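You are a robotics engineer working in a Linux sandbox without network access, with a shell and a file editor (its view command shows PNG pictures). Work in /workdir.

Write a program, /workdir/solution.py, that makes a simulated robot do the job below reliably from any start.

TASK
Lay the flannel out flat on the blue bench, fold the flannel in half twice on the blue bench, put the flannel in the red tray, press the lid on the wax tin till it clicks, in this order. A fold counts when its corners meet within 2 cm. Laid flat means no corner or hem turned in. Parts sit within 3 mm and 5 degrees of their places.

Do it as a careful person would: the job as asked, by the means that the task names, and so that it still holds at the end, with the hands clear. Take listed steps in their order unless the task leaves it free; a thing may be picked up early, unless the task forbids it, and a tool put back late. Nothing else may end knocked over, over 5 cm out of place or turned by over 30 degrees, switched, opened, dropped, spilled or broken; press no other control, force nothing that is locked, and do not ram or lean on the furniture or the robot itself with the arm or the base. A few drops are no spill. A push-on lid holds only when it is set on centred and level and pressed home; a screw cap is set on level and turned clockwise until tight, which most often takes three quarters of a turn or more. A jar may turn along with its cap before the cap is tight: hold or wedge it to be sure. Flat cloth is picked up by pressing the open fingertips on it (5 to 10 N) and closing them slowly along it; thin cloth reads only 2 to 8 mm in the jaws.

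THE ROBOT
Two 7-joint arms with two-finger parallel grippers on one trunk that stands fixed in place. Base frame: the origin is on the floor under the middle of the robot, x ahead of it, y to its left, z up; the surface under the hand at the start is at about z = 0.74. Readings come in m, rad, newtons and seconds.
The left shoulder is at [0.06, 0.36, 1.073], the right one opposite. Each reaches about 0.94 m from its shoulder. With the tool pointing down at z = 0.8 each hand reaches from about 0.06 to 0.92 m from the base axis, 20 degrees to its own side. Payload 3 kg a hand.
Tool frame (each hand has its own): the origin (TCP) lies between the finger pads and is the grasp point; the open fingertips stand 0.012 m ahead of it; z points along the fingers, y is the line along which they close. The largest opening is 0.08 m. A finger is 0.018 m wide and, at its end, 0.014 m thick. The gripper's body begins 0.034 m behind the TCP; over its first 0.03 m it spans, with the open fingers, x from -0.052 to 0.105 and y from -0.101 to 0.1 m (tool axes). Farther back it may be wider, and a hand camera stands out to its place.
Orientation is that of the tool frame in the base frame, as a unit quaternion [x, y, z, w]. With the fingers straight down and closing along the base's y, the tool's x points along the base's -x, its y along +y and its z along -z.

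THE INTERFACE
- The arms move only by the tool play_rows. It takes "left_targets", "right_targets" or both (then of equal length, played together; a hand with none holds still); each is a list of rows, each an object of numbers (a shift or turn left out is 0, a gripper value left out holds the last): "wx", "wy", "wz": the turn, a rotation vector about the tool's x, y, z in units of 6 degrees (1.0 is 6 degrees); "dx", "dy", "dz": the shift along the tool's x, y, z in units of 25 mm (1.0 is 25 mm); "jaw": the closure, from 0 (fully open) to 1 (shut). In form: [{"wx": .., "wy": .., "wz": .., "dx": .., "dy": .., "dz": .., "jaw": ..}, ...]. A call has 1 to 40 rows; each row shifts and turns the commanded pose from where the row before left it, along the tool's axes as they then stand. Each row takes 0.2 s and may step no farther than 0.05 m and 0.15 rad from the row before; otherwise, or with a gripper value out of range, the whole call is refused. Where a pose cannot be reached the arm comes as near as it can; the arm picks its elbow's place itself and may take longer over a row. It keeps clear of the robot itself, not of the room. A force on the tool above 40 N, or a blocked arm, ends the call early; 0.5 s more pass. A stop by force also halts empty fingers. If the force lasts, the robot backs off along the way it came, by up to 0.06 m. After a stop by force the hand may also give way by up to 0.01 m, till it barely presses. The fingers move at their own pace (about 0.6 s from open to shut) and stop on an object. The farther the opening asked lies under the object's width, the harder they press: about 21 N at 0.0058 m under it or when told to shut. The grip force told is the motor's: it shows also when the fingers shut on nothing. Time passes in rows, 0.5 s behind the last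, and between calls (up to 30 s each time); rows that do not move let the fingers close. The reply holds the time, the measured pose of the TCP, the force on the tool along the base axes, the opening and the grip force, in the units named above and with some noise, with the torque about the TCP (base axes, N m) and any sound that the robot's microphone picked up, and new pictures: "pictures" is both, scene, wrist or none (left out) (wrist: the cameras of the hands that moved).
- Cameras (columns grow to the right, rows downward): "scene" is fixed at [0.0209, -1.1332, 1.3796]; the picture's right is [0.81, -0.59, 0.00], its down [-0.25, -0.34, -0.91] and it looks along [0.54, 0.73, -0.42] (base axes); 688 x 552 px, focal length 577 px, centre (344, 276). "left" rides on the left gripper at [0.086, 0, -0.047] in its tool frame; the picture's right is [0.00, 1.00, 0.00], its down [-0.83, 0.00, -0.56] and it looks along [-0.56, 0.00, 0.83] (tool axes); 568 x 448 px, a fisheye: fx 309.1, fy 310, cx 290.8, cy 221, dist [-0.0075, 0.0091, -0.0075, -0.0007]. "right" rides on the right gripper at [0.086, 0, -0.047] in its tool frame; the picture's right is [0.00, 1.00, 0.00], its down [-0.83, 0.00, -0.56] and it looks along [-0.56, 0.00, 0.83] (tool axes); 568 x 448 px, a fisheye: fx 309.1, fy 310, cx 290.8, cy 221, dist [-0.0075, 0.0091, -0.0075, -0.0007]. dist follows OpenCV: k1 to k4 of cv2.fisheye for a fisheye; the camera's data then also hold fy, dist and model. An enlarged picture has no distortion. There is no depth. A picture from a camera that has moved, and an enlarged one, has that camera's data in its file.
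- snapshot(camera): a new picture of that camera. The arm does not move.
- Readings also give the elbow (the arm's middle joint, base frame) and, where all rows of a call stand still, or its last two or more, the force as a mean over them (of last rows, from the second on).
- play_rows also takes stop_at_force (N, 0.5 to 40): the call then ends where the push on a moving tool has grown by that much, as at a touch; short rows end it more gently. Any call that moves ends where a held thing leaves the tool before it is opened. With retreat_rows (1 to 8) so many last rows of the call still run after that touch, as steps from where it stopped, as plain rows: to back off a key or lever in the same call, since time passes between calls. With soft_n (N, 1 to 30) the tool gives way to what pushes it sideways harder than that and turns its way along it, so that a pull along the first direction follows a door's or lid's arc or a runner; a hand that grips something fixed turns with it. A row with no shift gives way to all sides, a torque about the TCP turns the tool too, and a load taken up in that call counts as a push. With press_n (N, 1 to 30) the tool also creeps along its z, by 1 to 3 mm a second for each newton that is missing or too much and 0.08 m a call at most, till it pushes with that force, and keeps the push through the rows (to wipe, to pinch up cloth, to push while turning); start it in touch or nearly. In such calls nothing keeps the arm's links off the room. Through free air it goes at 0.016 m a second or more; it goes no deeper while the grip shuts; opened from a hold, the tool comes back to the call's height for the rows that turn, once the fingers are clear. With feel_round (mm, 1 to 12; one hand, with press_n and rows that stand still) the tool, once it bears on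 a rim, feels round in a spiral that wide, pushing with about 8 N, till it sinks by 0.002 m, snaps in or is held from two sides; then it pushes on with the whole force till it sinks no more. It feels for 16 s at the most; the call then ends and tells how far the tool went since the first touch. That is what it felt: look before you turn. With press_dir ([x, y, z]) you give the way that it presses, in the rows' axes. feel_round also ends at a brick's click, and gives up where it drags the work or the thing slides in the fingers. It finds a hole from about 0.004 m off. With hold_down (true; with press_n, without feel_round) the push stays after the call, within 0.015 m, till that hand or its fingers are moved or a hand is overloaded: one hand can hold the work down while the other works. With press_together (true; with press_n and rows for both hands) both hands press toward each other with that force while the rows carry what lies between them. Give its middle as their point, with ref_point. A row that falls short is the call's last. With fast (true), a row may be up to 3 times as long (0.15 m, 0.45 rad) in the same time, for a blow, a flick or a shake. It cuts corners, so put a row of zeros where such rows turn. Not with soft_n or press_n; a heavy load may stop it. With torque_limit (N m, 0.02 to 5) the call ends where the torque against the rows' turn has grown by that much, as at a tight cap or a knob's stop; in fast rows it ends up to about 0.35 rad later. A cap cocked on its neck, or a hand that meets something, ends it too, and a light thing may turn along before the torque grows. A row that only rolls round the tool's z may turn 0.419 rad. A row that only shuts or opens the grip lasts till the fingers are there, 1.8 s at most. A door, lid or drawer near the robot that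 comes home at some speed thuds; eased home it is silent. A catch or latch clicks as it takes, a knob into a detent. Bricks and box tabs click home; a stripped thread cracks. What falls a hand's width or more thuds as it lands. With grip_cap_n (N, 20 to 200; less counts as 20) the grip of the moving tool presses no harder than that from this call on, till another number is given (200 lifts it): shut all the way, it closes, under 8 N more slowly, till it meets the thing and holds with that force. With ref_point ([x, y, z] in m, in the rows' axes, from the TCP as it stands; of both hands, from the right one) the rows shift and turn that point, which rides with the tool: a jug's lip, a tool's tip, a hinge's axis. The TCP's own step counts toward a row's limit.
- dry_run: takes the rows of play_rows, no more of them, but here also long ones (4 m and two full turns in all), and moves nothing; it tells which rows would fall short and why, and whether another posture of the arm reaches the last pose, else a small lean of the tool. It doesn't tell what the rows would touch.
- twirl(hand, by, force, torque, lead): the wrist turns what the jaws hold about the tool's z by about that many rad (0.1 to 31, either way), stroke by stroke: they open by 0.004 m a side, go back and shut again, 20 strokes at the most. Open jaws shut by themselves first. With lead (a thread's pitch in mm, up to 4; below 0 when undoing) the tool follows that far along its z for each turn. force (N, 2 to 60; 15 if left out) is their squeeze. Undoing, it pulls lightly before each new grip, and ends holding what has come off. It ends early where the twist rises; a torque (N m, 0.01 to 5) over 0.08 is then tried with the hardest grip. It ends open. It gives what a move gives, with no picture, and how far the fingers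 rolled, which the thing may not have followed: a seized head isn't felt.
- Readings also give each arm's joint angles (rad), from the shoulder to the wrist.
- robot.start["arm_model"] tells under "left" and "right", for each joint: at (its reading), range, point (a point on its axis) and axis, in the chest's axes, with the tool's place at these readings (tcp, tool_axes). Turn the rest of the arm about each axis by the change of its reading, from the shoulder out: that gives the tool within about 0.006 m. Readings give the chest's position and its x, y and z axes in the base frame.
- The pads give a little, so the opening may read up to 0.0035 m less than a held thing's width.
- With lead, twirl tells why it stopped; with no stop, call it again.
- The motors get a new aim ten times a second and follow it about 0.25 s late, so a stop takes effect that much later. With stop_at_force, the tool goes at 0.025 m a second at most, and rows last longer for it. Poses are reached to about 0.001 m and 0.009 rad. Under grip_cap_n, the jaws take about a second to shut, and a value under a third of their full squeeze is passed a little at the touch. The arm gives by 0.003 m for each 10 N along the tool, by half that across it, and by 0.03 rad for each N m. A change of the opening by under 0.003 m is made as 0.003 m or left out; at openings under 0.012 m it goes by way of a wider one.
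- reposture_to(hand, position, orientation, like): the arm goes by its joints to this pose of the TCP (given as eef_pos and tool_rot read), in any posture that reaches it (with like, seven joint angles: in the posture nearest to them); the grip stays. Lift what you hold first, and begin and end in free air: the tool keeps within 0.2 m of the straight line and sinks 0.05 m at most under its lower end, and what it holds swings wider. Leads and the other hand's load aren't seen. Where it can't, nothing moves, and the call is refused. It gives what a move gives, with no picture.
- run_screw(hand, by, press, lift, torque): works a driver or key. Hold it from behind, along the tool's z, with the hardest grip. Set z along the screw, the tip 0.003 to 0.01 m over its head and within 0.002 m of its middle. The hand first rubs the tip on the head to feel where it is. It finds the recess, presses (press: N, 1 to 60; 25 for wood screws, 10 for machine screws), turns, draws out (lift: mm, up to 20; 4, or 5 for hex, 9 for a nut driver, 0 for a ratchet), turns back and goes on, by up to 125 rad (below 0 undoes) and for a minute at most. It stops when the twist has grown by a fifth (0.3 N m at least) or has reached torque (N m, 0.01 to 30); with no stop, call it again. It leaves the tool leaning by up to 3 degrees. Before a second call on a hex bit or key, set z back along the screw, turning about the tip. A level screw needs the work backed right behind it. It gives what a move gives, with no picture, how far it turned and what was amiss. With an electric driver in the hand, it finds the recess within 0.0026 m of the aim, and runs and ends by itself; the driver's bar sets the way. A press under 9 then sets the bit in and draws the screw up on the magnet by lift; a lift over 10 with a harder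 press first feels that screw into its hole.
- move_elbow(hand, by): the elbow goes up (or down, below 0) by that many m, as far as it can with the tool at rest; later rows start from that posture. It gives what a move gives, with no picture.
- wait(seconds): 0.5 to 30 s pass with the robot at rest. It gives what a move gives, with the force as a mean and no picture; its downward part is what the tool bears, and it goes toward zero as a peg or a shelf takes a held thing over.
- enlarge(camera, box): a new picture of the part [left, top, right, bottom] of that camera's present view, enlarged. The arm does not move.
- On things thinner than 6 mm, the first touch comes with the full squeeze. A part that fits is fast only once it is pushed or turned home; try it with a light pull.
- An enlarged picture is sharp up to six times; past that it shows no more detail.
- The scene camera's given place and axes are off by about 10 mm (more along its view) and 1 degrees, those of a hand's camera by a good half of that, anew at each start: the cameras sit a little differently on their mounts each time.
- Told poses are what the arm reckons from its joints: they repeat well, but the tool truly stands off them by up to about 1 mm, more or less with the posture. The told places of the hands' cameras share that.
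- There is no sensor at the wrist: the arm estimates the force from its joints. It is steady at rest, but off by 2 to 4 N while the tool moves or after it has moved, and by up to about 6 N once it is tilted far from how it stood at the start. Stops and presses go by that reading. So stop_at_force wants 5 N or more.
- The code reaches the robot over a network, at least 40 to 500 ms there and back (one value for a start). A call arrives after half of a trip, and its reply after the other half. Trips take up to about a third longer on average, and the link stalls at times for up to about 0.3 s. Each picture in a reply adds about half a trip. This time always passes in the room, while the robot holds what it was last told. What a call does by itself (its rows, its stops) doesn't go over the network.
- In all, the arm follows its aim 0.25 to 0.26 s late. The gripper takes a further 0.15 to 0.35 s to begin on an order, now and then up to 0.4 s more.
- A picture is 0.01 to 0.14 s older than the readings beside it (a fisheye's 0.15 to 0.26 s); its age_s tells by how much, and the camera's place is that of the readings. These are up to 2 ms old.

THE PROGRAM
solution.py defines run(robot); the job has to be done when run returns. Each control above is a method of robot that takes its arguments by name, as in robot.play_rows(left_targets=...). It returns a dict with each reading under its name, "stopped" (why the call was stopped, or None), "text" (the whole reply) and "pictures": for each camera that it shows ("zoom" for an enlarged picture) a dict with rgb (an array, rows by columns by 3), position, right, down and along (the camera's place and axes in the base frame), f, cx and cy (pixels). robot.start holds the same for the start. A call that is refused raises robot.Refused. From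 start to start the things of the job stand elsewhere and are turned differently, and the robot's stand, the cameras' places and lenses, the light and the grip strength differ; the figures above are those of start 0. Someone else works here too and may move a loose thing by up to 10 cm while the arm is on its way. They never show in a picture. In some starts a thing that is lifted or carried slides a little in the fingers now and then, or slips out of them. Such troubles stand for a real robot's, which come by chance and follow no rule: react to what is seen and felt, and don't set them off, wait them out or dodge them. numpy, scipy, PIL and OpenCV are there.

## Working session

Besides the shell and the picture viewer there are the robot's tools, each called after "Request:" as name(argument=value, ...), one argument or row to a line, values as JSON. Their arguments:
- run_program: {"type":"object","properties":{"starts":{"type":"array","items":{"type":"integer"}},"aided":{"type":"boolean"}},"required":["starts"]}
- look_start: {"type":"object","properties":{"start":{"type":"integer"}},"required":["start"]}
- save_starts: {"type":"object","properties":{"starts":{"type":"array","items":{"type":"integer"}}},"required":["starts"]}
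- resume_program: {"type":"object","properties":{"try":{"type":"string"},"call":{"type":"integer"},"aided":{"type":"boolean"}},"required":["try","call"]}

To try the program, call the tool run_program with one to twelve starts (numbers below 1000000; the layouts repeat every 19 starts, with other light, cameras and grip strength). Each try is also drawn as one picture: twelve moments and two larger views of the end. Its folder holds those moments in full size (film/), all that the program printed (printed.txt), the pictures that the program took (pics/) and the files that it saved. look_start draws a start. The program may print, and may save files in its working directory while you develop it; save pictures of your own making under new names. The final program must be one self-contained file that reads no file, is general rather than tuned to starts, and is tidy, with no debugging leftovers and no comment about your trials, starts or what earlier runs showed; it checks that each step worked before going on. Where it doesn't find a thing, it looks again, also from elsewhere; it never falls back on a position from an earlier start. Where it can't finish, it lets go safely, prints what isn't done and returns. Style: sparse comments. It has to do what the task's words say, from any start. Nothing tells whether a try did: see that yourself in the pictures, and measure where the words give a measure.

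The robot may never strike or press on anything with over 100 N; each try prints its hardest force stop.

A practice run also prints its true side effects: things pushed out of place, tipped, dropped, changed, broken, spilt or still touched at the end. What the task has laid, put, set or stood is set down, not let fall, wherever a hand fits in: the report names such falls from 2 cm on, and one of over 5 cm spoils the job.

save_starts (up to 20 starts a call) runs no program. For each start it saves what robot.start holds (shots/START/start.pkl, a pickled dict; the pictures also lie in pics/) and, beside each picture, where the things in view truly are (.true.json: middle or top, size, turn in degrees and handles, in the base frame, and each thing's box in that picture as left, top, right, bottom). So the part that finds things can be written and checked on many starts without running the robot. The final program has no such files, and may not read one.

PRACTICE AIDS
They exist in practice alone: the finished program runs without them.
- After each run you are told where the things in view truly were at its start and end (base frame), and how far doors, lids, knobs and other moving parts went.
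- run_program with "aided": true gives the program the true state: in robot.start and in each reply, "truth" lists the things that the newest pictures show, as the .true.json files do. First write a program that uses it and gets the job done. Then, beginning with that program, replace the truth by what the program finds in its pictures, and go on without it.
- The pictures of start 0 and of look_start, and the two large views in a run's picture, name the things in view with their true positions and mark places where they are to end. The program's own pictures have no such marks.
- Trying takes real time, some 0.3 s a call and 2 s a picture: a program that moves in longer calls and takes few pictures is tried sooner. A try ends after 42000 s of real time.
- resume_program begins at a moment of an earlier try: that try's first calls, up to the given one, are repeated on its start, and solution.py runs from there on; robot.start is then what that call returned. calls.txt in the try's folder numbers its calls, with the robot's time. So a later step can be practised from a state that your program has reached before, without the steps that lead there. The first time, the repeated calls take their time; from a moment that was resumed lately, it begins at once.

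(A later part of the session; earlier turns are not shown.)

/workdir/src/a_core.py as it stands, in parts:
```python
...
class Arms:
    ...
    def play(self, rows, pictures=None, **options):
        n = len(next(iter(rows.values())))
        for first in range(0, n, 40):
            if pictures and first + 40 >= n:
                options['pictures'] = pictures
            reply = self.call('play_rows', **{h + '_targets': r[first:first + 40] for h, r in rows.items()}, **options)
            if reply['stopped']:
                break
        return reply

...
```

```bash
cd /workdir; f() { grep -E "^#($2) |^(MISHAP|STRIP|HOLD fold 1)" runs/055_start$1/log.txt | awk -v a="$3" '$0~a{p=1} p' | head -$4 | sed -E 's/real=[0-9.]+ //; s/; the commanded pose[^[]*l:/ l:/; s/ +/ /g; s/play_rows //; s/ g[0-9.]+//g' | cut -c1-290; }; f 111 "35[23]" "#352" 2; echo; f 99 "26[2-9]|27[0-8]" "#262" 20; echo;  f 111 "5[5-9]|6[0-6]" "#55" 14
```

```text
#352 t=711.1 stop=None l:[ 0.4077 0.0028 0.9431 -87.9004 -0.1897] F[-0.6, -0.1, 0.4] w0.0045 r:[ 0.4131 -0.1313 0.9437 91.955 -0.1423] F[-0.3, -1.2, -1.2] w0.0054
#353 t=712.8 stop=stopped in row 3 (right hand): the arm was blocked l:[ 0.3967 0.0398 0.9424 -88.4353 0.48 ] F[-0.5, -0.7, -0.6] w0.0045 r:[ 0.4009 -0.0889 0.9435 91.2992 -0.0103] F[-0.2, -1.1, -0.1] w0.0054 [ 0.1 -0.1 0.7 2.5 0.2 0.6 -1. ] [-0.3 -0.3 1. 2.6 0.5 0.7 -1.3]

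#262 t=623.7 stop=None l:[ 0.4657 -0.0763 0.9546 -178.6115 -0.0596] F[0.8, -0.6, -1.5] w0.0032 r:[ 0.3192 -0.0795 0.9543 1.3885 0.0596] F[0.3, -0.5, -0.9] w0.0025
#263 t=627.6 stop=None l:[ 0.2204 0.0567 0.9521 -90.2853 0.5103] F[-2.1, -0.4, 0.7] w0.0032 r:[ 0.2196 -0.091 0.9537 90. 0. ] F[0.9, -0.4, -0.1] w0.0025
#264 t=628.5 stop=None l:[ 0.2205 0.0567 0.9521 -90.2786 0.5908] F[-2.1, -0.4, 0.8] w0.0032 r:[ 0.2195 -0.0909 0.9537 90. 0. ] F[0.9, -0.4, -0.1] w0.0025 [ 0.2 -0.8 1. 2.9 1. 0.9 -1.2] [ 0.1 -1.1 1.1 2.9 1.1 1.1 -1.3]
#265 t=633.8 stop=stopped in row 20 (left hand): the arm was blocked (arm near the other arm) l:[ 0.3759 0.0565 0.7667 -89.8508 -0.1746] F[-0.4, -0.7, 0.1] w0.0032 r:[ 0.377 -0.092 0.7667 90.168 -0.0683] F[1.2, 0.1, -0.6] w0.0025
MISHAP stopped in row 20 (left hand): the arm was blocked (arm near the other arm); the commanded pose is now the measured one
STRIP right [ 0.61 -0.3705] [0.39 0.0105]
#266 t=635.8 stop=None l:[ 0.375 0.0557 0.767 -90.0184 -0.2423] F[-0.7, -0.3, 0.8] w0.0451 r:[ 0.376 -0.0914 0.7669 90.0808 0.0062] F[1.3, 0.0, -0.2] w0.0025
#267 t=637.9 stop=None l:[ 0.3754 0.0553 0.8604 -89.9192 -0.0064] F[-2.4, -1.0, -0.8] w0.0451 r:[ 0.3759 -0.0913 0.7669 90.1615 0.0124] F[0.7, -1.2, -0.1] w0.0025
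#268 t=642.5 stop=None l:[ 0.3751 0.0555 0.8606 -89.9255 -0.0872] F[-2.4, -0.5, -1.2] w0.0451 r:[ 0.6117 -0.3696 1.2002 67.49 0.1419] F[1.2, -0.5, -0.5] w0.0025
#269 t=648.0 stop=None l:[ 0.3728 0.0601 0.8564 -89.7832 -0.3422] F[-6.5, 11.8, -11.1] w0.0451 r:[ 0.4011 -0.0053 0.7962 67.0009 -0.8436] F[4.7, -13.4, 9.1] w0.0025
#270 t=649.0 stop=None l:[ 0.3728 0.06 0.8565 -89.7031 -0.3478] F[-6.6, 11.6, -11.1] w0.0451 r:[ 0.401 -0.0052 0.7962 66.9951 -0.7481] F[4.4, -13.0, 9.0] w0.0025
#271 t=650.9 stop=None l:[ 0.3728 0.0599 0.8565 -89.8646 -0.3354] F[-6.5, 11.5, -11.0] w0.0451 r:[ 0.401 -0.0051 0.7962 67.0814 -0.8696] F[5.2, -12.7, 8.5] w0.0445
#272 t=652.0 stop=None l:[ 0.3757 0.0598 0.8578 -89.6178 0.763 ] F[-6.8, 19.0, 4.6] w0.0451 r:[ 0.4005 -0.008 0.8019 66.3997 1.8251] F[6.8, -19.2, -8.8] w0.0445 [-0.3 0.2 1. 2.7 -0.1 0.3 -0.8] [ 0.2 0.4 0.5 2.5 -0.5 0.2 -0.1]
#273 t=653.4 stop=None l:[ 0.3758 0.0602 0.8574 -89.6178 0.763 ] F[-6.8, 17.7, 4.1] w0.0451 r:[ 0.4004 -0.0077 0.802 66.4677 1.7244] F[7.0, -18.3, -8.7] w0.0445
#274 t=654.4 stop=None l:[ 0.3758 0.0602 0.8574 -89.6178 0.763 ] F[-6.8, 17.6, 4.1] w0.0451 r:[ 0.4004 -0.0077 0.802 66.4677 1.7244] F[6.9, -18.3, -8.8] w0.0445
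#275 t=655.3 stop=stopped in row 1 (left hand): the arm was blocked (hand on the other arm) l:[ 0.3758 0.0599 0.857 -89.5275 0.8541] F[-1.5, -0.3, -1.4] w0.0451 r:[ 0.3992 -0.0066 0.8016 66.6657 1.5895] F[0.2, -0.6, -0.7] w0.0445 [-0.3 0.2 1. 2.7 -0.1 0.2 -0.8] [ 0.2 0.4 0.5 2.5 -0.5 0.2 -
#276 t=656.8 stop=None l:[ 0.376 0.0603 0.8572 -89.6178 0.763 ] F[-1.0, -0.8, -1.6] w0.0451 r:[ 0.4234 -0.0399 0.8323 66.4911 0.1555] F[0.7, 0.0, -1.6] w0.0445
#277 t=658.0 stop=None l:[ 0.3984 0.094 0.8867 -89.6754 0.163 ] F[-1.6, 0.2, -1.1] w0.0451 r:[ 0.4233 -0.0401 0.8323 66.4284 0.251 ] F[0.3, -0.3, -0.5] w0.0445
#278 t=661.2 stop=None l:[ 0.5008 -0.0308 1.0803 -89.6763 0.1612] F[-0.3, -0.5, -0.6] w0.0451 r:[ 0.501 -0.3289 1.0811 89.8377 -0.1623] F[1.3, 0.1, 0.1] w0.0445 [-0.3 0.2 1.1 1.9 -0.2 1.1 -0.7] [-0.2 -0.3 0.3 2.4 0.1 1.1 -1.6]
HOLD fold 1 [ 0.3961 -0.081 ] -86.74049244944764 to [ 0.458 -0.018] 0

#55 dry 14 left hand would fall short: row 11 (row 11: the arm would meet the other arm; short by 0.04 m and 0.0 rad; another posture of the arm reaches the last pose)
#56 dry 15 left hand would fall short: row 7, 8, 9, 10 (row 7: the arm would meet the other arm; short by 0.016 m and 0.017 rad; another posture of the arm reaches the last pose)
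#57 dry 14 left hand would fall short: row 11 (row 11: the arm would meet the other arm; short by 0.05 m and 0.0 rad; another posture of the arm reaches the last pose)
#58 dry 14 every row is in reach
#59 t=117.7 stop=None l:[ 0.2615 0. 1.1244 -98.3503 0.0985] F[0.3, 0.2, -1.3] w0.0024 r:[ 0.2208 -0.174 1.1226 78.5549 0.0564] F[0.7, 0.5, -0.6] w0.0024
#60 t=120.1 stop=None l:[ 0.2609 -0.0038 0.9137 -98.3502 0.0867] F[-0.8, -0.4, -1.9] w0.0024 r:[ 0.2217 -0.1752 0.8943 78.9576 -29.7278] F[-1.1, -1.7, -0.8] w0.0024
MISHAP an arm fell short
STRIP left [0.8005 0.05 ] [ 0.4195 -0.17 ]
#61 t=121.8 stop=None l:[ 0.2613 -0.0033 0.9134 -98.3503 0.0985] F[-0.4, 0.4, -1.4] w0.0024 r:[ 0.2218 -0.1752 0.894 78.8947 -29.8169] F[-1.0, -0.7, -0.9] w0.0444
#62 t=124.4 stop=None l:[ 0.2614 -0.0033 0.9133 -98.3502 0.0867] F[-0.7, -0.1, -0.3] w0.0024 r:[ 0.3594 -0.5196 1.0805 16.9085 0. ] F[-1.4, 0.7, -1.1] w0.0444
#63 t=128.7 stop=None l:[ 0.8007 0.0487 1.1994 -82.5481 25.9776] F[-0.5, 1.2, -0.6] w0.0024 r:[ 0.3598 -0.5198 1.0805 17.0221 0.0339] F[0.6, -0.7, 0.4] w0.0444
#64 t=132.8 stop=None l:[ 0.4198 -0.1694 0.7689 -82.1353 0.3122] F[-0.7, 0.3, -0.4] w0.0024 r:[ 0.3599 -0.5199 1.0807 17.0221 0.0339] F[-0.5, -1.3, -0.1] w0.0444
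#65 t=134.5 stop=None l:[ 0.4192 -0.1693 0.7691 -82.1347 -0.0864] F[-0.5, 0.3, -0.7] w0.0444 r:[ 0.3599 -0.52 1.0807 17.0221 0.0339] F[-0.5, -1.1, -0.2] w0.0444
#66 t=138.2 stop=None l:[ 0.6106 0.0888 1.0796 -90.1621 0. ] F[0.1, 0.1, -1.2] w0.0444 r:[ 0.6112 -0.2104 1.0803 89.6758 -0.0813] F[-0.7, -0.8, -1.1] w0.0444 [-0.7 0.7 1.4 1.8 -0.7 1.3 -0.7] [-0.7 0.1 1. 2. -0.1 1.1 -1.2]
```

```bash
cd /workdir; wc -l src/*; cat src/a_core.py
```

```text
  333 src/a_core.py
  171 src/b_vis.py
  260 src/c_find.py
  241 src/d_plan.py
  604 src/e_job.py
  151 src/f_lid.py
   18 src/g_run.py
 1778 total
"""Spread a flannel, fold it twice, put it in the tray and press the lid on the wax tin."""
from contextlib import suppress
from functools import cached_property
from itertools import product

import cv2
import numpy as np
from scipy.ndimage import gaussian_filter1d, maximum_filter1d
from scipy.optimize import least_squares
from scipy.spatial.transform import Rotation
import time, pickle  # DBG
LOG = open('log.txt', 'a')  # DBG
def log(*a): print(*a, file=LOG, flush=True)  # DBG
np.set_printoptions(precision=4, suppress=True, linewidth=200, legacy='1.25')  # DBG

HANDS = ('left', 'right')
SIDE = {'left': 1, 'right': -1}
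SHOULDER = {'left': np.array([0.06, 0.36, 1.073]), 'right': np.array([0.06, -0.36, 1.073])}

BENCH, BENCH_DEPTH = 0.74, 0.675
TOUCH = BENCH + 0.014
HOVER, LOOK, HANG = 0.84, 1.08, 1.2
CLOTH = 0.33
PINCH, GATHER = 0.045, 0.021
TRAY_RIM, TRAY_FLOOR, TRAY_SIZE = 0.03, 0.004, 0.245
TIN_HEIGHT, TIN_RADIUS = 0.027, 0.026
LID_HEIGHT, LID_RADIUS, LID_RING = 0.012, 0.028, 0.019


class GiveUp(Exception):
    pass


class Mishap(Exception):
    """A step went wrong; the robot has to let go and look again."""


# ---------------------------------------------------------------- geometry

def norm(v):
    return np.linalg.norm(v, axis=-1)


def unit(v):
    v = np.asarray(v, float)
    return v / (norm(v)[..., None] + 1e-12)


def cross(a, b):
    return a[..., 0] * b[..., 1] - a[..., 1] * b[..., 0]


def heading(degrees):
    a = np.radians(degrees)
    return np.stack([np.cos(a), np.sin(a)], -1)


def bearing(v):
    return np.degrees(np.arctan2(v[..., 1], v[..., 0]))


def wrap(angle, period=360.0):
    return (angle + period / 2) % period - period / 2


def fit_line(points):
    """Middle, direction (from first to last) and scatter of points."""
    middle = points.mean(0)
    _, s, vt = np.linalg.svd(points - middle, full_matrices=False)
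    return middle, vt[0] * np.sign(vt[0] @ (points[-1] - points[0])), s[1] / np.sqrt(len(points))


def meet(a, b):
    return a[0] + a[1] * cross(b[0] - a[0], b[1]) / (cross(a[1], b[1]) + 1e-9)


def to_segment(p, a, b):
    t = np.clip(((p - a) * (b - a)).sum(-1) / (((b - a) ** 2).sum(-1) + 1e-12), 0, 1)
    return norm(p - a - t[..., None] * (b - a))


# ---------------------------------------------------------------- arms

def pose(xy, z, yaw, lean=0.0):
    """Fingers down, or leaning ahead; at yaw 0 they close along y with the camera on the robot's side."""
    return np.array([xy[0], xy[1], z, yaw, lean], float)


def attitude(p, splay):
    return Rotation.from_euler('YZY', [-p[4], p[3], 180 - splay], degrees=True)


def spare_reach(hand, xy, z, lean=0.0):
    """How much farther the wrist could go from the shoulder, or toward it."""
    pointing = np.array([np.sin(np.radians(lean)), 0, -np.cos(np.radians(lean))])
    v = np.concatenate([xy, np.full(xy.shape[:-1] + (1,), z)], -1) - 0.207 * pointing - SHOULDER[hand]
    along = v @ pointing
    stretch = np.hypot(norm(v - along[..., None] * pointing) - 0.088, along)
    return np.minimum(0.715 - stretch, (stretch - 0.195) / 3)


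def easy_yaw(hand, xy):
    """The yaw in the middle of the wrist's range."""
    return bearing(xy - SHOULDER[hand][:2]) - 45 * SIDE[hand]


def yaw_ok(hand, p):
    return abs(p[3] - easy_yaw(hand, p[:2])) <= 145


def leaning(hand, p, spare=0.015):
    """The pose, leaning as far as the arm needs to reach it; less is allowed near the bench."""
    leans = np.outer(np.arange(0, np.interp(p[2] - TOUCH, [0.01, 0.04, 0.13], [1, 21, 41]), 2), [1, -1]).ravel()
    return np.r_[p[:4], max(leans, key=lambda lean: min(spare_reach(hand, p[:2], p[2], lean), spare))]


def body_gap(a, b):
    """The gap between two grippers' bodies and cameras, seen from above."""
    def boxes(p):
        x, y = -heading(p[3]), heading(p[3] + 90)
        return [p[:2] + np.array([u * x + v * y for u in us for v in (-w, w)])
                for us, w in (((-0.052, 0.04), 0.102), ((0.0, 0.11), 0.04))]
    axes = heading(np.array([a[3], a[3] + 90, b[3], b[3] + 90])).T
    return min(np.maximum((p @ axes).min(0) - (q @ axes).max(0), (q @ axes).min(0) - (p @ axes).max(0)).max()
               for p in boxes(a) for q in boxes(b))


def arm_gap(left, right):
    """The least distance from one hand to the other arm, seen from above; below 0 where the arms cross."""
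    def beside(hand, shoulder, other):
        behind = ((other - hand) * unit(other - shoulder)).sum(-1)
        return to_segment(hand, shoulder, other) - 0.012 * np.clip(behind / 0.04, 0, 1)

    sl, sr = (SHOULDER[h][:2] for h in HANDS)
    gap = np.minimum(beside(left, sr, right), beside(right, sl, left))
    return np.where((cross(right - sr, left - sr) > 0) | (cross(left - sl, right - sl) < 0), gap, -gap)


class Pair:
    """Two hands as one frame: middle, turn (0: the left hand lies along +y), span and each hand's yaw in it."""

    def __init__(self, middle, turn, span, yaws):
        self.middle, self.turn, self.span, self.yaws = np.array(middle[:2], float), turn, span, np.array(yaws, float)

    @classmethod
    def of(cls, left, right):
        turn = wrap(bearing(left[:2] - right[:2]) - 90)
        return cls((left[:2] + right[:2]) / 2, turn, norm(left[:2] - right[:2]), [left[3] - turn, right[3] - turn])

    def but(self, **changes):
        return Pair(**{**vars(self), **changes})

    def slack(self):
        """How much cloth the two pinches draw from between the hands."""
        return GATHER * np.abs(np.cos(np.radians(self.yaws))).sum()

    def gap(self):
        return body_gap(*self.at(0).values())

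    def like(self, other):
        return all(norm(a[:2] - b[:2]) < 0.02 and abs(a[3] - b[3]) < 20 for a, b in zip(self.at(0).values(), other.at(0).values()))

    def toward(self, other, share):
        return Pair(**{k: v + (vars(other)[k] - v) * share for k, v in vars(self).items()})

    def at(self, z):
        return {h: pose(self.middle + SIDE[h] * self.span / 2 * heading(self.turn + 90), z, self.turn + yaw)
                for h, yaw in zip(HANDS, self.yaws)}

    def clear(self):
        left, right = self.at(0).values()
        return self.gap() > 0.01 and arm_gap(left[:2], right[:2]) > 0.128 and yaw_ok('left', left) and yaw_ok('right', right)

    def sweep(self, other, z, other_z):
        """Poses on the way to another pair."""
        turns = np.abs(other.turn - self.turn + np.r_[0, other.yaws - self.yaws])
        shifts = [norm(a[:3] - b[:3]) for a, b in zip(self.at(z).values(), other.at(other_z).values())]
        n = int(max(turns.max() / 8, max(shifts) / 0.043)) + 1
        return [self.toward(other, k / n).at(z + (other_z - z) * k / n) for k in range(1, n + 1)]


class Arms:
    def __init__(self, robot):
        self.robot = robot
        self.state = dict(robot.start)
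        self.clicked = False
        # Tilts both hands toward their cameras, which keeps the wrists apart over a narrow span.
        self.splay = 0.0
        self.count = 0  # DBG

    def call(self, name, **arguments):
        t = time.time()  # DBG
        try:
            reply = getattr(self.robot, name)(**arguments)
        except self.robot.Refused as refusal:
            log('REFUSED', name, refusal)  # DBG
            raise Mishap(f'a move was refused ({refusal})') from None
        self.state.update(reply)
        self.clicked |= any(sound in reply['text'] for sound in ('heard: snap', 'heard: click'))
        self.count += 1  # DBG
        s = self.state  # DBG
        log(f"#{self.count} {name} t={s['t']} real={time.time() - t:.1f} stop={str(reply.get('stopped'))[:150]}", *[f"{h[0]}:{self.pose(h)} F{s[h + '_contact_force']} w{s[h + '_grip_width']} g{s[h + '_gripper_force']}" for h in HANDS], *[np.round(s[h + '_joint angles'], 1) for h in HANDS if reply['pictures'] or name == 'reposture_to'])  # DBG
        max(s[h + '_contact_force'][2] for h in HANDS) > 3.5 and min(self.place(h)[2] for h in HANDS) < 0.775 and log('    TORQUE', *[s[h + '_ft_torque'] for h in HANDS])  # DBG
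        [log('    TRUE', o['own_corners'], o['lies_open'], o['top_z']) for o in reply.get('truth') or [] if o['name'] == 'flannel' and reply['pictures']]  # DBG
        [log('    TEXT', l[:300]) for l in reply['text'].splitlines() if any(w in l for w in ('sound', 'click', 'thud', 'heard', 'felt', 'short', 'slid'))]  # DBG
        self.truth = {**getattr(self, 'truth', {}), **{o['name']: o for o in reply.get('truth') or []}}  # DBG
        return reply

    def place(self, hand):
        return np.array(self.state[hand + '_eef_pos'], float)

    def rotation(self, hand):
        return Rotation.from_quat(self.state[hand + '_tool_rot'])

    def width(self, hand):
        return self.state[hand + '_grip_width']

    def force(self, hand):
        return np.array(self.state[hand + '_contact_force'], float)

    def pose(self, hand):
        upright = self.rotation(hand) * Rotation.from_euler('y', self.splay, degrees=True)
        pointing = upright.apply([0, 0, 1])
        lean = np.degrees(np.arctan2(pointing[0], -pointing[2]))
        closing = (Rotation.from_euler('y', lean, degrees=True) * upright).apply([0, 1, 0])
        easy = easy_yaw(hand, self.place(hand)[:2])
        return np.r_[self.place(hand), wrap(bearing(closing) - 90 - easy) + easy, lean]

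    def above(self, hand, z):
        """The hand's pose, raised to z if it is lower."""
        p = self.pose(hand)
        return np.r_[p[:2], max(p[2], z), p[3:]]

    def pair(self):
        return Pair.of(*map(self.pose, HANDS))

    def height(self):
        return np.mean([self.place(h)[2] for h in HANDS])

    def rows(self, path, step=0.047, twist=8.3):
        """Rows for each hand along a list of {hand: pose}."""
        last = {h: self.pose(h) for h in path[0]}
        at = {h: (self.place(h), self.rotation(h)) for h in last}
        rows = {h: [] for h in last}
        for goal in path:
            n = max(max(norm(goal[h][:3] - last[h][:3]) / step, norm(goal[h][3:] - last[h][3:]) / twist) for h in last)
            n = max(1, int(np.ceil(n)))
            for h in last:
                for k in range(1, n + 1):
                    p = last[h] + (goal[h] - last[h]) * k / n
                    back = at[h][1].inv()
                    shift = back.apply(p[:3] - at[h][0]) / 0.025
                    turn = (back * attitude(p, self.splay)).as_rotvec(degrees=True) / 6
                    turn *= min(1, 1.03 * twist / 6 / (norm(turn) + 1e-9))
                    rows[h].append(dict(zip(('dx', 'dy', 'dz', 'wx', 'wy', 'wz'), map(float, (*shift, *turn)))))
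                    at[h] = (p[:3], at[h][1] * Rotation.from_rotvec(turn * 6, degrees=True))
            last = goal
        return rows

    def play(self, rows, pictures=None, **options):
        n = len(next(iter(rows.values())))
        for first in range(0, n, 40):
            if pictures and first + 40 >= n:
                options['pictures'] = pictures
            reply = self.call('play_rows', **{h + '_targets': r[first:first + 40] for h, r in rows.items()}, **options)
            if reply['stopped']:
                break
        return reply

    def move(self, *path, step=0.047, opening=None, rest=0, spare=0.015, **options):
        """Goes along a list of {hand: pose}; the reply counts as stopped where the hands fell short."""
        rows = self.rows([{h: leaning(h, p, spare) for h, p in goal.items()} for goal in path], step)
        for r in rows.values():
            r += [dict(dx=0.0) for _ in range(rest)]
            if opening is not None:
                r[0]['jaw'] = closure(opening)
        reply = self.play(rows, **options)
        if not reply['stopped'] and max(norm(self.place(h) - p[:3]) for h, p in path[-1].items()) > 0.015:
            reply = {**reply, 'stopped': 'an arm fell short'}
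        return reply

    def can(self, *path):
        """Whether the arms would get along a path."""
        path = path[::-(len(path) // 36 + 1)][::-1]
        rows = self.rows([{h: leaning(h, p) for h, p in goal.items()} for goal in path], 1.0, 170)
        reply = self.robot.dry_run(**{h + '_targets': r for h, r in rows.items()})
        self.count += 1  # DBG
        log(f'#{self.count} dry', len(path), reply['text'][:230].replace('\n', ' | '))  # DBG
        return 'fall short' not in reply['text']

    def elbows_out(self):
        """Turns the shoulders outward, which keeps the forearms apart; the hands stay where they are."""
        for hand in HANDS:
            angles = np.array(self.state[hand + '_joint angles'], float)
            turn = -SIDE[hand] * np.radians(bearing(self.place(hand) - SHOULDER[hand])) - 0.8 - angles[0]
            if abs(turn) > 0.3:
                with suppress(Mishap):
                    self.call('reposture_to', hand=hand, like=(angles + [turn, 0, -turn, 0, 0, 0, 0]).tolist(),
                              position=self.place(hand).tolist(), orientation=self.rotation(hand).as_quat().tolist())

    def part(self):
        """Moves the hands away from each other, one at a time, the one that reaches farther first."""
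        for hand in sorted(HANDS, key=lambda h: -norm(self.place(h) - SHOULDER[h])):
            outward = heading(bearing(self.place(hand) - SHOULDER[hand]) + 100 * SIDE[hand])
            self.move({hand: self.pose(hand) + np.r_[0.04 * outward, 0.03, 0, 0]})

    def stay(self, hands, rows, **options):
        return self.play({h: [dict(dx=0.0)] * rows for h in hands}, **options)

    def jaws(self, hands, opening, **options):
        return self.play({h: [dict(jaw=closure(opening))] for h in hands}, **options)

    def jaws_beside(self, hands, opening, side, step=0.005):
        """Opens or shuts the jaws while the finger on one side stays where it is."""
        n = int(max(abs(opening - self.width(h)) for h in hands) / step) + 1
        rows = {}
        for h in hands:
            shift = np.sign(self.rotation(h).apply([0, 1, 0])[:2] @ side) * (self.width(h) - max(opening, 0.004)) / 2
            openings = np.r_[np.linspace(self.width(h), opening, n + 1)[1:], opening]
            rows[h] = [dict(jaw=closure(o), dy=float(shift / n / 0.025 * (k > 0))) for k, o in enumerate(openings)]
        return self.play(rows, grip_cap_n=200)

    def slide(self, places, force):
        """Slides pressed fingertips to new places."""
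        shifts = {h: np.r_[p[:2] - self.place(h)[:2], 0] for h, p in places.items()}
        n = int(max(map(norm, shifts.values())) / 0.005)
        if n:
            steps = {h: self.rotation(h).inv().apply(shift) / 0.025 / n for h, shift in shifts.items()}
            self.play({h: [dict(dx=float(d[0]), dy=float(d[1]))] * n for h, d in steps.items()}, press_n=force)


def closure(opening):
    return float(np.clip(1 - opening / 0.08, 0, 1))
```

```bash
cd /workdir; cat src/b_vis.py src/c_find.py
```

```text
# ---------------------------------------------------------------- cameras

class View:
    """A hand camera's picture with its lens; mount corrects the told place (shift, turn) in the camera's axes."""

    def __init__(self, picture, hand, mount=None):
        self.rgb = np.ascontiguousarray(picture['rgb'])
        self.hand = hand
        self.k = np.array(picture['dist']) if picture.get('model') == 'fisheye' else None
        self.f = np.array([picture['f'], picture.get('fy', picture['f'])])
        self.c = np.array([picture['cx'], picture['cy']])
        self.above_fingers = self.c[1] + 0.29 * self.f[1]
        self.told_place = np.array(picture['position'], float)
        self.told_axes = Rotation.from_matrix(np.c_[picture['right'], picture['down'], picture['along']]).as_matrix()
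        self.correct(np.zeros(6) if mount is None else mount)

    def correct(self, mount):
        self.place = self.told_place + self.told_axes @ mount[:3]
        self.axes = self.told_axes @ Rotation.from_rotvec(mount[3:6]).as_matrix()

    def bend(self, t):
        t2 = t * t
        return t * (1 + t2 * (self.k[0] + t2 * (self.k[1] + t2 * (self.k[2] + t2 * self.k[3]))))

    def project(self, points):
        q = (np.asarray(points, float) - self.place) @ self.axes
        if self.k is None:
            scale = 1 / np.maximum(q[..., 2], 1e-6)
        else:
            r = np.hypot(q[..., 0], q[..., 1]) + 1e-12
            t = np.arctan2(r, q[..., 2])
            scale = np.where(t < 1.3, self.bend(t), 9.0) / r
        return q[..., :2] * scale[..., None] * self.f + self.c

    def rays(self, pixels):
        n = (np.asarray(pixels, float) - self.c) / self.f
        r = norm(n) + 1e-12
        t = np.arctan(r) if self.k is None else r.copy()
        for _ in range(0 if self.k is None else 4):
            t += r - self.bend(t)
        return np.concatenate([n * (np.sin(t) / r)[..., None], np.cos(t)[..., None]], -1) @ self.axes.T

    def sample(self, image, xy, z):
        uv = self.project(np.dstack([xy, np.full(xy.shape[:2], z)])).astype(np.float32)
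        return cv2.remap(image, uv[..., 0], uv[..., 1], cv2.INTER_LINEAR)

    def hit(self, pixels, z):
        d = self.rays(pixels)
        return self.place + d * ((z - self.place[2]) / np.minimum(d[..., 2], -1e-3))[..., None]


class Grid:
    """A level raster over the bench; rows run along x, columns along y."""

    def __init__(self, low, high, step):
        self.low, self.step = np.array(low, float), step
        self.shape = tuple(np.ceil((np.array(high) - self.low) / step).astype(int))
        self.xy = self.low + np.stack(np.mgrid[:self.shape[0], :self.shape[1]], -1) * step

    def at(self, cells):
        return self.low + np.asarray(cells, float)[..., ::-1] * self.step

    def cell(self, xy):
        return ((np.asarray(xy, float)[..., :2] - self.low) / self.step)[..., ::-1]

    def read(self, image, xy):
        c = np.rint(self.cell(xy)).astype(int)
        return image[np.clip(c[..., 1], 0, self.shape[0] - 1), np.clip(c[..., 0], 0, self.shape[1] - 1)]

    def warp(self, view, z, *images, lowest=None):
        """The images as seen from above on the level z, and where they cover the raster."""
        uv = view.project(np.dstack([self.xy, np.full(self.shape, z)])).astype(np.float32)
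        h, w = view.rgb.shape[:2]
        seen = (uv[..., 0] > 1) & (uv[..., 0] < w - 2) & (uv[..., 1] > 1) & (uv[..., 1] < (lowest or h - 2))
        return (*(cv2.remap(image, uv[..., 0], uv[..., 1], cv2.INTER_LINEAR) for image in images), seen)


def tones(view, sigma):
    """Yellowness and redness, both nearly independent of the brightness."""
    r, g, b = cv2.split(blur(view.rgb, sigma) + 6)
    return ((r + g) / 2 - b) / ((r + g) / 2 + b), (r - g) / (r + g)


def disc(radius):
    return cv2.getStructuringElement(cv2.MORPH_ELLIPSE, (2 * int(radius) + 1,) * 2)


def grow(mask, radius):
    return cv2.dilate(mask.astype(np.uint8), disc(radius)) > 0


def shrink(mask, radius):
    return cv2.erode(mask.astype(np.uint8), disc(radius)) > 0


def largest(mask):
    n, labels, stats, _ = cv2.connectedComponentsWithStats(mask.astype(np.uint8), connectivity=4)
    return labels == 1 + np.argmax(stats[1:, 4]) if n > 1 else np.zeros(mask.shape, bool)


def blur(image, sigma):
    return cv2.GaussianBlur(image.astype(np.float32), (0, 0), sigma)


def local_mean(image, mask, sigma):
    return blur(image * mask, sigma) / (blur(mask, sigma) + 1e-6)


def grain(view, grid, z):
    """The bench's fine mottling as seen from above, and where it is to be seen."""
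    yellow, red = tones(view, 1.5)
    blue = ((yellow < -0.045) & (red < 0.02) & (view.rgb.max(2) > 45)).astype(np.float32)
    light, blue, seen = grid.warp(view, z, np.log(view.rgb.astype(np.float32).sum(2) + 10), blue)
    ok = shrink((blue > 0.99) & seen, 4).astype(np.float32)
    return np.clip((local_mean(light, ok, 1.0) - local_mean(light, ok, 5)) * ok, -0.03, 0.03), ok


def match_grain(views, grid, z, reach):
    """Rows of (view, other view, likeness, pixel, other pixel) for patches of the bench that two views share."""
    maps = [grain(v, grid, z) for v in views]
    half, found = 20, []
    edge = half + reach
    cover = [cv2.blur(ok, (2 * half + 1,) * 2) for _, ok in maps]
    spots = [(i, j) for i in range(edge, grid.shape[0] - edge, 26) for j in range(edge, grid.shape[1] - edge, 26)]
    for a, b in ((a, b) for a in range(len(views)) for b in range(a)):
        for i, j in spots:
            if min(cover[a][i, j], cover[b][i, j]) < 0.85:
                continue
            score = cv2.matchTemplate(maps[b][0][i - edge:i + edge + 1, j - edge:j + edge + 1],
                                      maps[a][0][i - half:i + half + 1, j - half:j + half + 1], cv2.TM_CCOEFF_NORMED)
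            _, best, _, (u, v) = cv2.minMaxLoc(score)
            if best < 0.3 or not (0 < u < 2 * reach and 0 < v < 2 * reach):
                continue
            du, dv = ((p - m) / (2 * (2 * best - p - m) + 1e-9) for m, p in
                      ((score[v, u - 1], score[v, u + 1]), (score[v - 1, u], score[v + 1, u])))
            here, there = grid.at([[j, i], [j + u + du - reach, i + v + dv - reach]])
            found.append((a, b, best, *views[a].project([*here, z]), *views[b].project([*there, z])))
    return np.array(found).reshape(-1, 7)


def calibrate(views):
    """The mounts of both hand cameras, from how their views of the bench's grain fit together."""
    grid = Grid([0.2, -0.8], [1.05, 0.6], 0.002)
    spread = np.array(([0.005] * 3 + [0.01] * 3) * 2)
    x = np.zeros(12)

    def mount(x):
        mounts = dict(zip(HANDS, (x * spread).reshape(2, 6)))
        for v in views:
            v.correct(mounts[v.hand])
        return mounts

    def gaps(x):
        mount(x)
        out = np.zeros((len(pairs), 2))
        for n, v in enumerate(views):
            for side, sign in ((0, 1), (1, -1)):
                pick = pairs[:, side] == n
                out[pick] += sign * v.hit(pairs[pick, 3 + 2 * side:5 + 2 * side], BENCH)[:, :2]
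        return out * pairs[:, 2:3]

    for reach, scale in ((20, 0.003), (8, 0.001), (3, 0.0006)):
        mount(x)
        pairs = match_grain(views, grid, BENCH, reach)
        if len(pairs) < 30:
            break
        x = least_squares(lambda x: np.r_[gaps(x).ravel() / scale, 0.6 * x], x, loss='cauchy').x
    log('CAL', len(pairs), (norm(gaps(x)) < 0.001).sum(), repr(x * spread))  # DBG
    return mount(x)


# ---------------------------------------------------------------- finding things

def around(image, radius, n=16):
    """The image's values on a circle round each cell."""
    size = image.shape[::-1]
    return np.array([cv2.warpAffine(image, np.float32([[1, 0, -u], [0, 1, -v]]), size, borderMode=cv2.BORDER_REPLICATE)
                     for u, v in radius * heading(np.arange(n) * 360 / n)])


def best_cell(score, grid, seen, radius):
    score = np.where(shrink(seen, radius / grid.step), blur(score, 0.8), -1)
    _, best, _, cell = cv2.minMaxLoc(score)
    return grid.at(cell), best


def spot_lid(view, grid, z):
    """The place of the lid's pale ring on the level z, and how well it shows."""
    light, seen = grid.warp(view, z, np.log(view.rgb[..., 0].astype(np.float32) + 20))
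    inner, ring, outer = (around(light, (LID_RING + d) / grid.step) for d in (-0.006, 0, 0.0055))
    return best_cell(np.sort(ring - np.maximum(inner, outer), 0)[3:9].mean(0), grid, seen, 0.012)


def spot_tin(view, grid, z):
    """The place of the amber wax on the level z, and how well it shows."""
    yellow, seen = grid.warp(view, z, tones(view, 0.6)[0])
    yellow = np.clip(yellow, -0.05, 0.25)
    inner, outer = (around(yellow, (TIN_RADIUS + d) / grid.step) for d in (-0.007, 0.006))
    step = np.minimum(inner, np.minimum(inner.min(0), yellow) + 0.05) - outer
    return best_cell(np.sort(step, 0)[3:9].mean(0), grid, seen, 0.025)


def tray_evidence(views, grid):
    """Positive where the views show red on the level of the tray's rim, negative where they show the bench."""
    red, blue = np.zeros((2,) + grid.shape, np.float32)
    for view in views:
        yellowness, redness = tones(view, 0.7)
        r, g, b = cv2.split(view.rgb.astype(np.float32))
        masks = (redness > 0.12) & (g - b < 0.3 * (r - g)) & (r > 40), (yellowness < -0.03) & (redness < 0.02) & (b > 45)
        *masks, seen = grid.warp(view, BENCH + TRAY_RIM, *np.float32(masks), lowest=view.above_fingers)
        red, blue = np.maximum(red, masks[0] * seen), np.maximum(blue, masks[1] * seen)
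    return red * (1 - blue) - 0.5 * blue


def find_tray(evidence, grid):
    """The square that takes in most evidence: middle, turn and the share of it seen red."""
    side = round(TRAY_SIZE / grid.step) | 1

    def fit(turn):
        square = cv2.warpAffine(np.pad(np.ones((side, side), np.float32), side // 4),
                                cv2.getRotationMatrix2D((side // 2 + side // 4,) * 2, turn, 1), (side + side // 4 * 2,) * 2)
        _, best, _, cell = cv2.minMaxLoc(cv2.filter2D(evidence, -1, square, borderType=cv2.BORDER_CONSTANT))
        return best / side ** 2 - 2e-5 * abs(turn), tuple(grid.at(cell)), turn

    turn = max(map(fit, range(-42, 46, 6)))[2]
    share, middle, turn = max(map(fit, range(turn - 3, turn + 4)))
    log('TRAY %.2f' % share, np.array(middle), turn)  # DBG
    return np.array(middle), turn, share


def near_edge(*looks):
    """The x of the bench's near edge: the straight border that shows in the same place in every look."""
    grid = Grid([0.15, -0.6], [0.55, 0.3], 0.002)
    profiles = []
    for views in looks:
        steps = []
        for view in views:
            light, seen = grid.warp(view, BENCH, np.log(view.rgb.astype(np.float32) + 15))
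            step = np.zeros(grid.shape)
            step[2:-2] = np.abs(light[4:] - light[:-4]).mean(2)
            steps.append(np.ma.array(step, mask=~shrink(seen, 3)))
        steps = np.ma.concatenate(steps, 1)
        profiles.append(np.where(steps.count(1) > 100, np.ma.median(steps, 1).filled(0), 0))
    profile = np.min(profiles, 0)
    strong = np.flatnonzero((profile > 0.6 * profile.max()) & (profile == maximum_filter1d(profile, 9)))
    log('EDGE', profile.max(), np.max(np.where(abs(np.arange(len(profile)) - strong[-1]) > 8, profile, 0)))  # DBG
    return grid.low[0] + strong[-1] * grid.step + 0.008


def cloth_share(view):
    """For each pixel, how far it is flannel: 0.5 on the outline."""
    yellow, red = tones(view, 0.6)
    sure = largest((yellow > 0.33) & (red < 0.2))
    n, labels = cv2.connectedComponents(shrink((yellow > 0.14) & (red < 0.2), 1).astype(np.uint8), connectivity=4)
    core = (np.bincount(labels[sure], minlength=n) > 30)[labels] & (labels > 0)
    if core.sum() < 50:
        return np.zeros(yellow.shape, np.float32)
    _, g, b = cv2.split(blur(view.rgb, 0.6))
    inner, near = shrink(core, 1), grow(core, 4)
    high, low = (local_mean(g - b, mask, 4) for mask in (inner, ~near))
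    return np.maximum(np.clip((g - b - low) / np.maximum(high - low, 15), 0, 1) * near, inner).astype(np.float32)


def outline(mask, grid):
    """The mask's outer border as points 1 mm apart, anticlockwise seen from above."""
    found = cv2.findContours(mask.astype(np.uint8), cv2.RETR_EXTERNAL, cv2.CHAIN_APPROX_NONE)[0]
    p = gaussian_filter1d(grid.at(max(found, key=len)[:, 0]), 1.0, axis=0, mode='wrap')
    if cross(p, np.roll(p, -1, 0)).sum() < 0:
        p = p[::-1]
    p = np.vstack([p, p[:1]])
    s = np.r_[0, np.cumsum(norm(np.diff(p, axis=0)))]
    t = np.arange(0, s[-1], 0.001)
    return np.c_[np.interp(t, s, p[:, 0]), np.interp(t, s, p[:, 1])]


class Tip:
    """A convex point of an outline; arms run back and ahead from it."""

    def __init__(self, line, index):
        n = len(line)
        back, ahead = (fit_line(line[(index + way * np.arange(3, 20)) % n]) for way in (-1, 1))
        self.index = index
        self.arms = {-1: back[1], 1: ahead[1]}
        self.angle = np.degrees(np.arccos(np.clip(back[1] @ ahead[1], -1, 1)))
        self.point = meet(back, ahead) if 40 < self.angle < 140 else line[index]
        self.blunt = norm(line[(index + np.arange(-4, 5)) % n] - self.point).min()
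        self.wavy = max(back[2], ahead[2])
        self.square = 78 < self.angle < 106 and self.blunt < 0.003 and self.wavy < 0.00045


class Cloth:
    """The flannel's footprint: what all the views that cover a spot show as flannel."""

    def __init__(self, views, z, tin=None):
        self.z, self.views = z, views
        self.shares = shares = [cloth_share(v) for v in views]
        spots = np.vstack([v.hit(np.argwhere(s > 0.5)[::23, ::-1], z)[:, :2] for v, s in zip(views, shares)])
        spots = spots[norm(spots - [0.6, -0.1]) < 0.8]
        self.area, self.whole = 0.0, False
        if len(spots) < 20:
            return
        self.grid = Grid(spots.min(0) - 0.03, spots.max(0) + 0.03, 0.001)
        share, covered = np.ones(self.grid.shape, np.float32), np.zeros(self.grid.shape, bool)
        for view, s in zip(views, shares):
            s, seen = self.grid.warp(view, z, s, lowest=view.above_fingers)
            share = np.where(seen, np.minimum(share, s), share)
            covered |= seen
        if tin is not None:
            # The wax has the flannel's colour.
            tops = [tin + (tin - v.place[:2]) * (BENCH + TIN_HEIGHT - z) / (v.place[2] - BENCH - TIN_HEIGHT) for v in views]
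            share[np.max([to_segment(self.grid.xy, tin, top) for top in tops], 0) < TIN_RADIUS + 0.002] = 0
        self.mask = largest((share > 0.5) & covered)
        self.area = self.mask.sum() * 1e-6
        if self.area < 0.003:
            return
        self.whole = not (grow(self.mask, 2) & ~covered).any()
        self.middle = self.grid.xy[self.mask].mean(0)
        self.depth = cv2.distanceTransform(self.mask.astype(np.uint8), cv2.DIST_L2, 3) * 0.001
        self.line = line = outline(self.mask, self.grid)
        a, b = line - np.roll(line, 9, 0), np.roll(line, -9, 0) - line
        self.along = unit(a + b)
        self.bend = gaussian_filter1d(np.arctan2(cross(a, b), (a * b).sum(1)), 1.0, mode='wrap')
        peaks = (self.bend > 0.6) & (self.bend == maximum_filter1d(self.bend, 13, mode='wrap'))
        self.tips = [Tip(line, i) for i in np.flatnonzero(peaks)]

    @cached_property
    def heights(self):
        """For each point of the outline, the height at which the textures of two views agree best."""
        grid = Grid(self.grid.low, self.grid.xy[-1, -1], 0.0015)
        lights = [np.log(v.rgb[..., :2].sum(2, dtype=np.float32) + 20) for v in self.views]
        levels, likeness = np.arange(0, 0.05, 0.00125), []
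        for z in levels:
            maps = [v.sample(light, grid.xy, BENCH + z) for v, light in zip(self.views, lights)]
            a, b = (np.clip(blur(m, 0.6) - blur(m, 3), -0.02, 0.02) for m in maps)
            likeness.append(blur(a * b, 4) / np.sqrt(blur(a * a, 4) * blur(b * b, 4) + 1e-12))
        return np.minimum(grid.read(levels[np.argmax(likeness, 0)], self.line), 0.03)

    def height_near(self, spot):
        away = norm(self.line - spot)
        return self.heights[away < away.min() + 0.025].mean()

    def still_there(self, views, margin):
        """Whether newer views still show flannel all over the footprint."""
        for view in views:
            yellow, seen = self.grid.warp(view, self.z, tones(view, 1.0)[0], lowest=view.above_fingers)
            bare = (self.depth > margin) & seen & (yellow < 0)
            bare.sum() > 50 and log('BARE', bare.sum())  # DBG
            if bare.sum() > 800:
                return False
        return True

    def hem(self, tip, way):
        """How many mm the outline runs on from a tip without a sharp turn."""
        ahead = (tip.index + way * np.arange(14, 380)) % len(self.line)
        heads = self.along[ahead] * way
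        so_far = unit(self.line[ahead] - tip.point)
        off = (heads * so_far).sum(1) < np.cos(np.radians(32))
        off[:-8] &= off[8:]
        return 14 + (int(np.argmax(off)) if off.any() else len(off))

    def under(self, p):
        """How far inside the outline both open fingertips come down."""
        return self.grid.read(self.depth, fingertips(p)).min()

    def quad(self):
        """The corners of the four straight sides that fit the outline best, and how far it strays from them."""
        box = cv2.boxPoints(cv2.minAreaRect((self.line * 1000).astype(np.float32))).astype(float) / 1000
        corners = box if cross(box[1] - box[0], box[2] - box[1]) > 0 else box[::-1]
        for _ in range(2):
            away = np.array([to_segment(self.line, a, b) for a, b in zip(corners, np.roll(corners, -1, 0))])
            plain = norm(self.line[:, None] - corners).min(1) > 0.012
            sides = [self.line[plain & (away.argmin(0) == k)] for k in range(4)]
            if min(map(len, sides)) < 20:
                return corners, 1.0
            lines = [fit_line(side) for side in sides]
            corners = np.array([meet(lines[k - 1], lines[k]) for k in range(4)])
        away = np.array([to_segment(self.line, a, b) for a, b in zip(corners, np.roll(corners, -1, 0))])
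        return corners, away.min(0).max()

    def curl(self, corner):
        """How far the cloth's corner falls short of where its hems point, and how high it stands."""
        k = norm(self.line - corner).argmin()
        hems = [fit_line(self.line[(k + way * np.arange(24, 65)) % len(self.line)]) for way in (-1, 1)]
        point, out = meet(*hems), -unit(hems[0][1] + hems[1][1])
        grid = Grid(corner - 0.03, corner + 0.03, 0.0005)
        slants, reaches = [], []
        for view, share in zip(self.views, self.shares):
            share, seen = grid.warp(view, self.z, share, lowest=view.above_fingers)
            if seen.all() and share.max() > 0.5:
                slants.append((point - view.place[:2]) @ out / (view.place[2] - self.z))
                reaches.append(((grid.xy - point) @ out)[largest(share > 0.5)].max())
        if len(slants) < 2 or np.ptp(slants) < 0.3:
            return norm(self.line - point).min(), 0.0
        height, reach = np.polyfit(slants, reaches, 1)
        return -reach, height


def fingertips(p):
    return p[:2] + np.outer([-1, 1], (PINCH / 2 + 0.003) * heading(p[3] + 90))


def fit_ring(view, image, rough, z, radius, edge):
    """The circle (x, y, radius) of a bright ring, or of a bright disc's edge, on the level z, or None."""
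    rays = heading(np.arange(0, 360, 5.0))
    radii = radius + np.arange(-0.005, 0.005, 0.0001)
    circle = np.r_[rough, radius]
    for _ in range(2):
        spots = circle[:2] + radii[:, None] * rays[:, None]
        profile = view.sample(image, spots, z)
        strength = gaussian_filter1d(-profile if edge else profile, 5, axis=1, order=int(edge), mode='nearest')
        rim = spots[np.arange(len(rays)), strength.argmax(1)]
        circle = least_squares(lambda c: (norm(rim - c[:2]) - c[2]) / 0.0002, circle, loss='cauchy', x_scale=0.001).x
    scatter = np.median(abs(norm(rim - circle[:2]) - circle[2]))
    log('RING', circle, scatter.round(5))  # DBG
    return circle if scatter < 0.0005 and abs(circle[2] - radius) < 0.003 else None


def fit_lid(view, rough, z):
    return fit_ring(view, view.rgb[..., 0].astype(np.float32), rough, z, LID_RING, False)


def find_lid(view, near, z, within=0.11):
    rough, score = spot_lid(view, Grid(near - within, near + within, 0.001), z)
    return fit_lid(view, rough, z) if score > 0.06 else None


def find_tin(view, near, z, within=0.11):
    rough, score = spot_tin(view, Grid(near - within, near + within, 0.001), z)
    return fit_ring(view, tones(view, 0.6)[0], rough, z, TIN_RADIUS - 0.001, True) if score > 0.15 else None
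```

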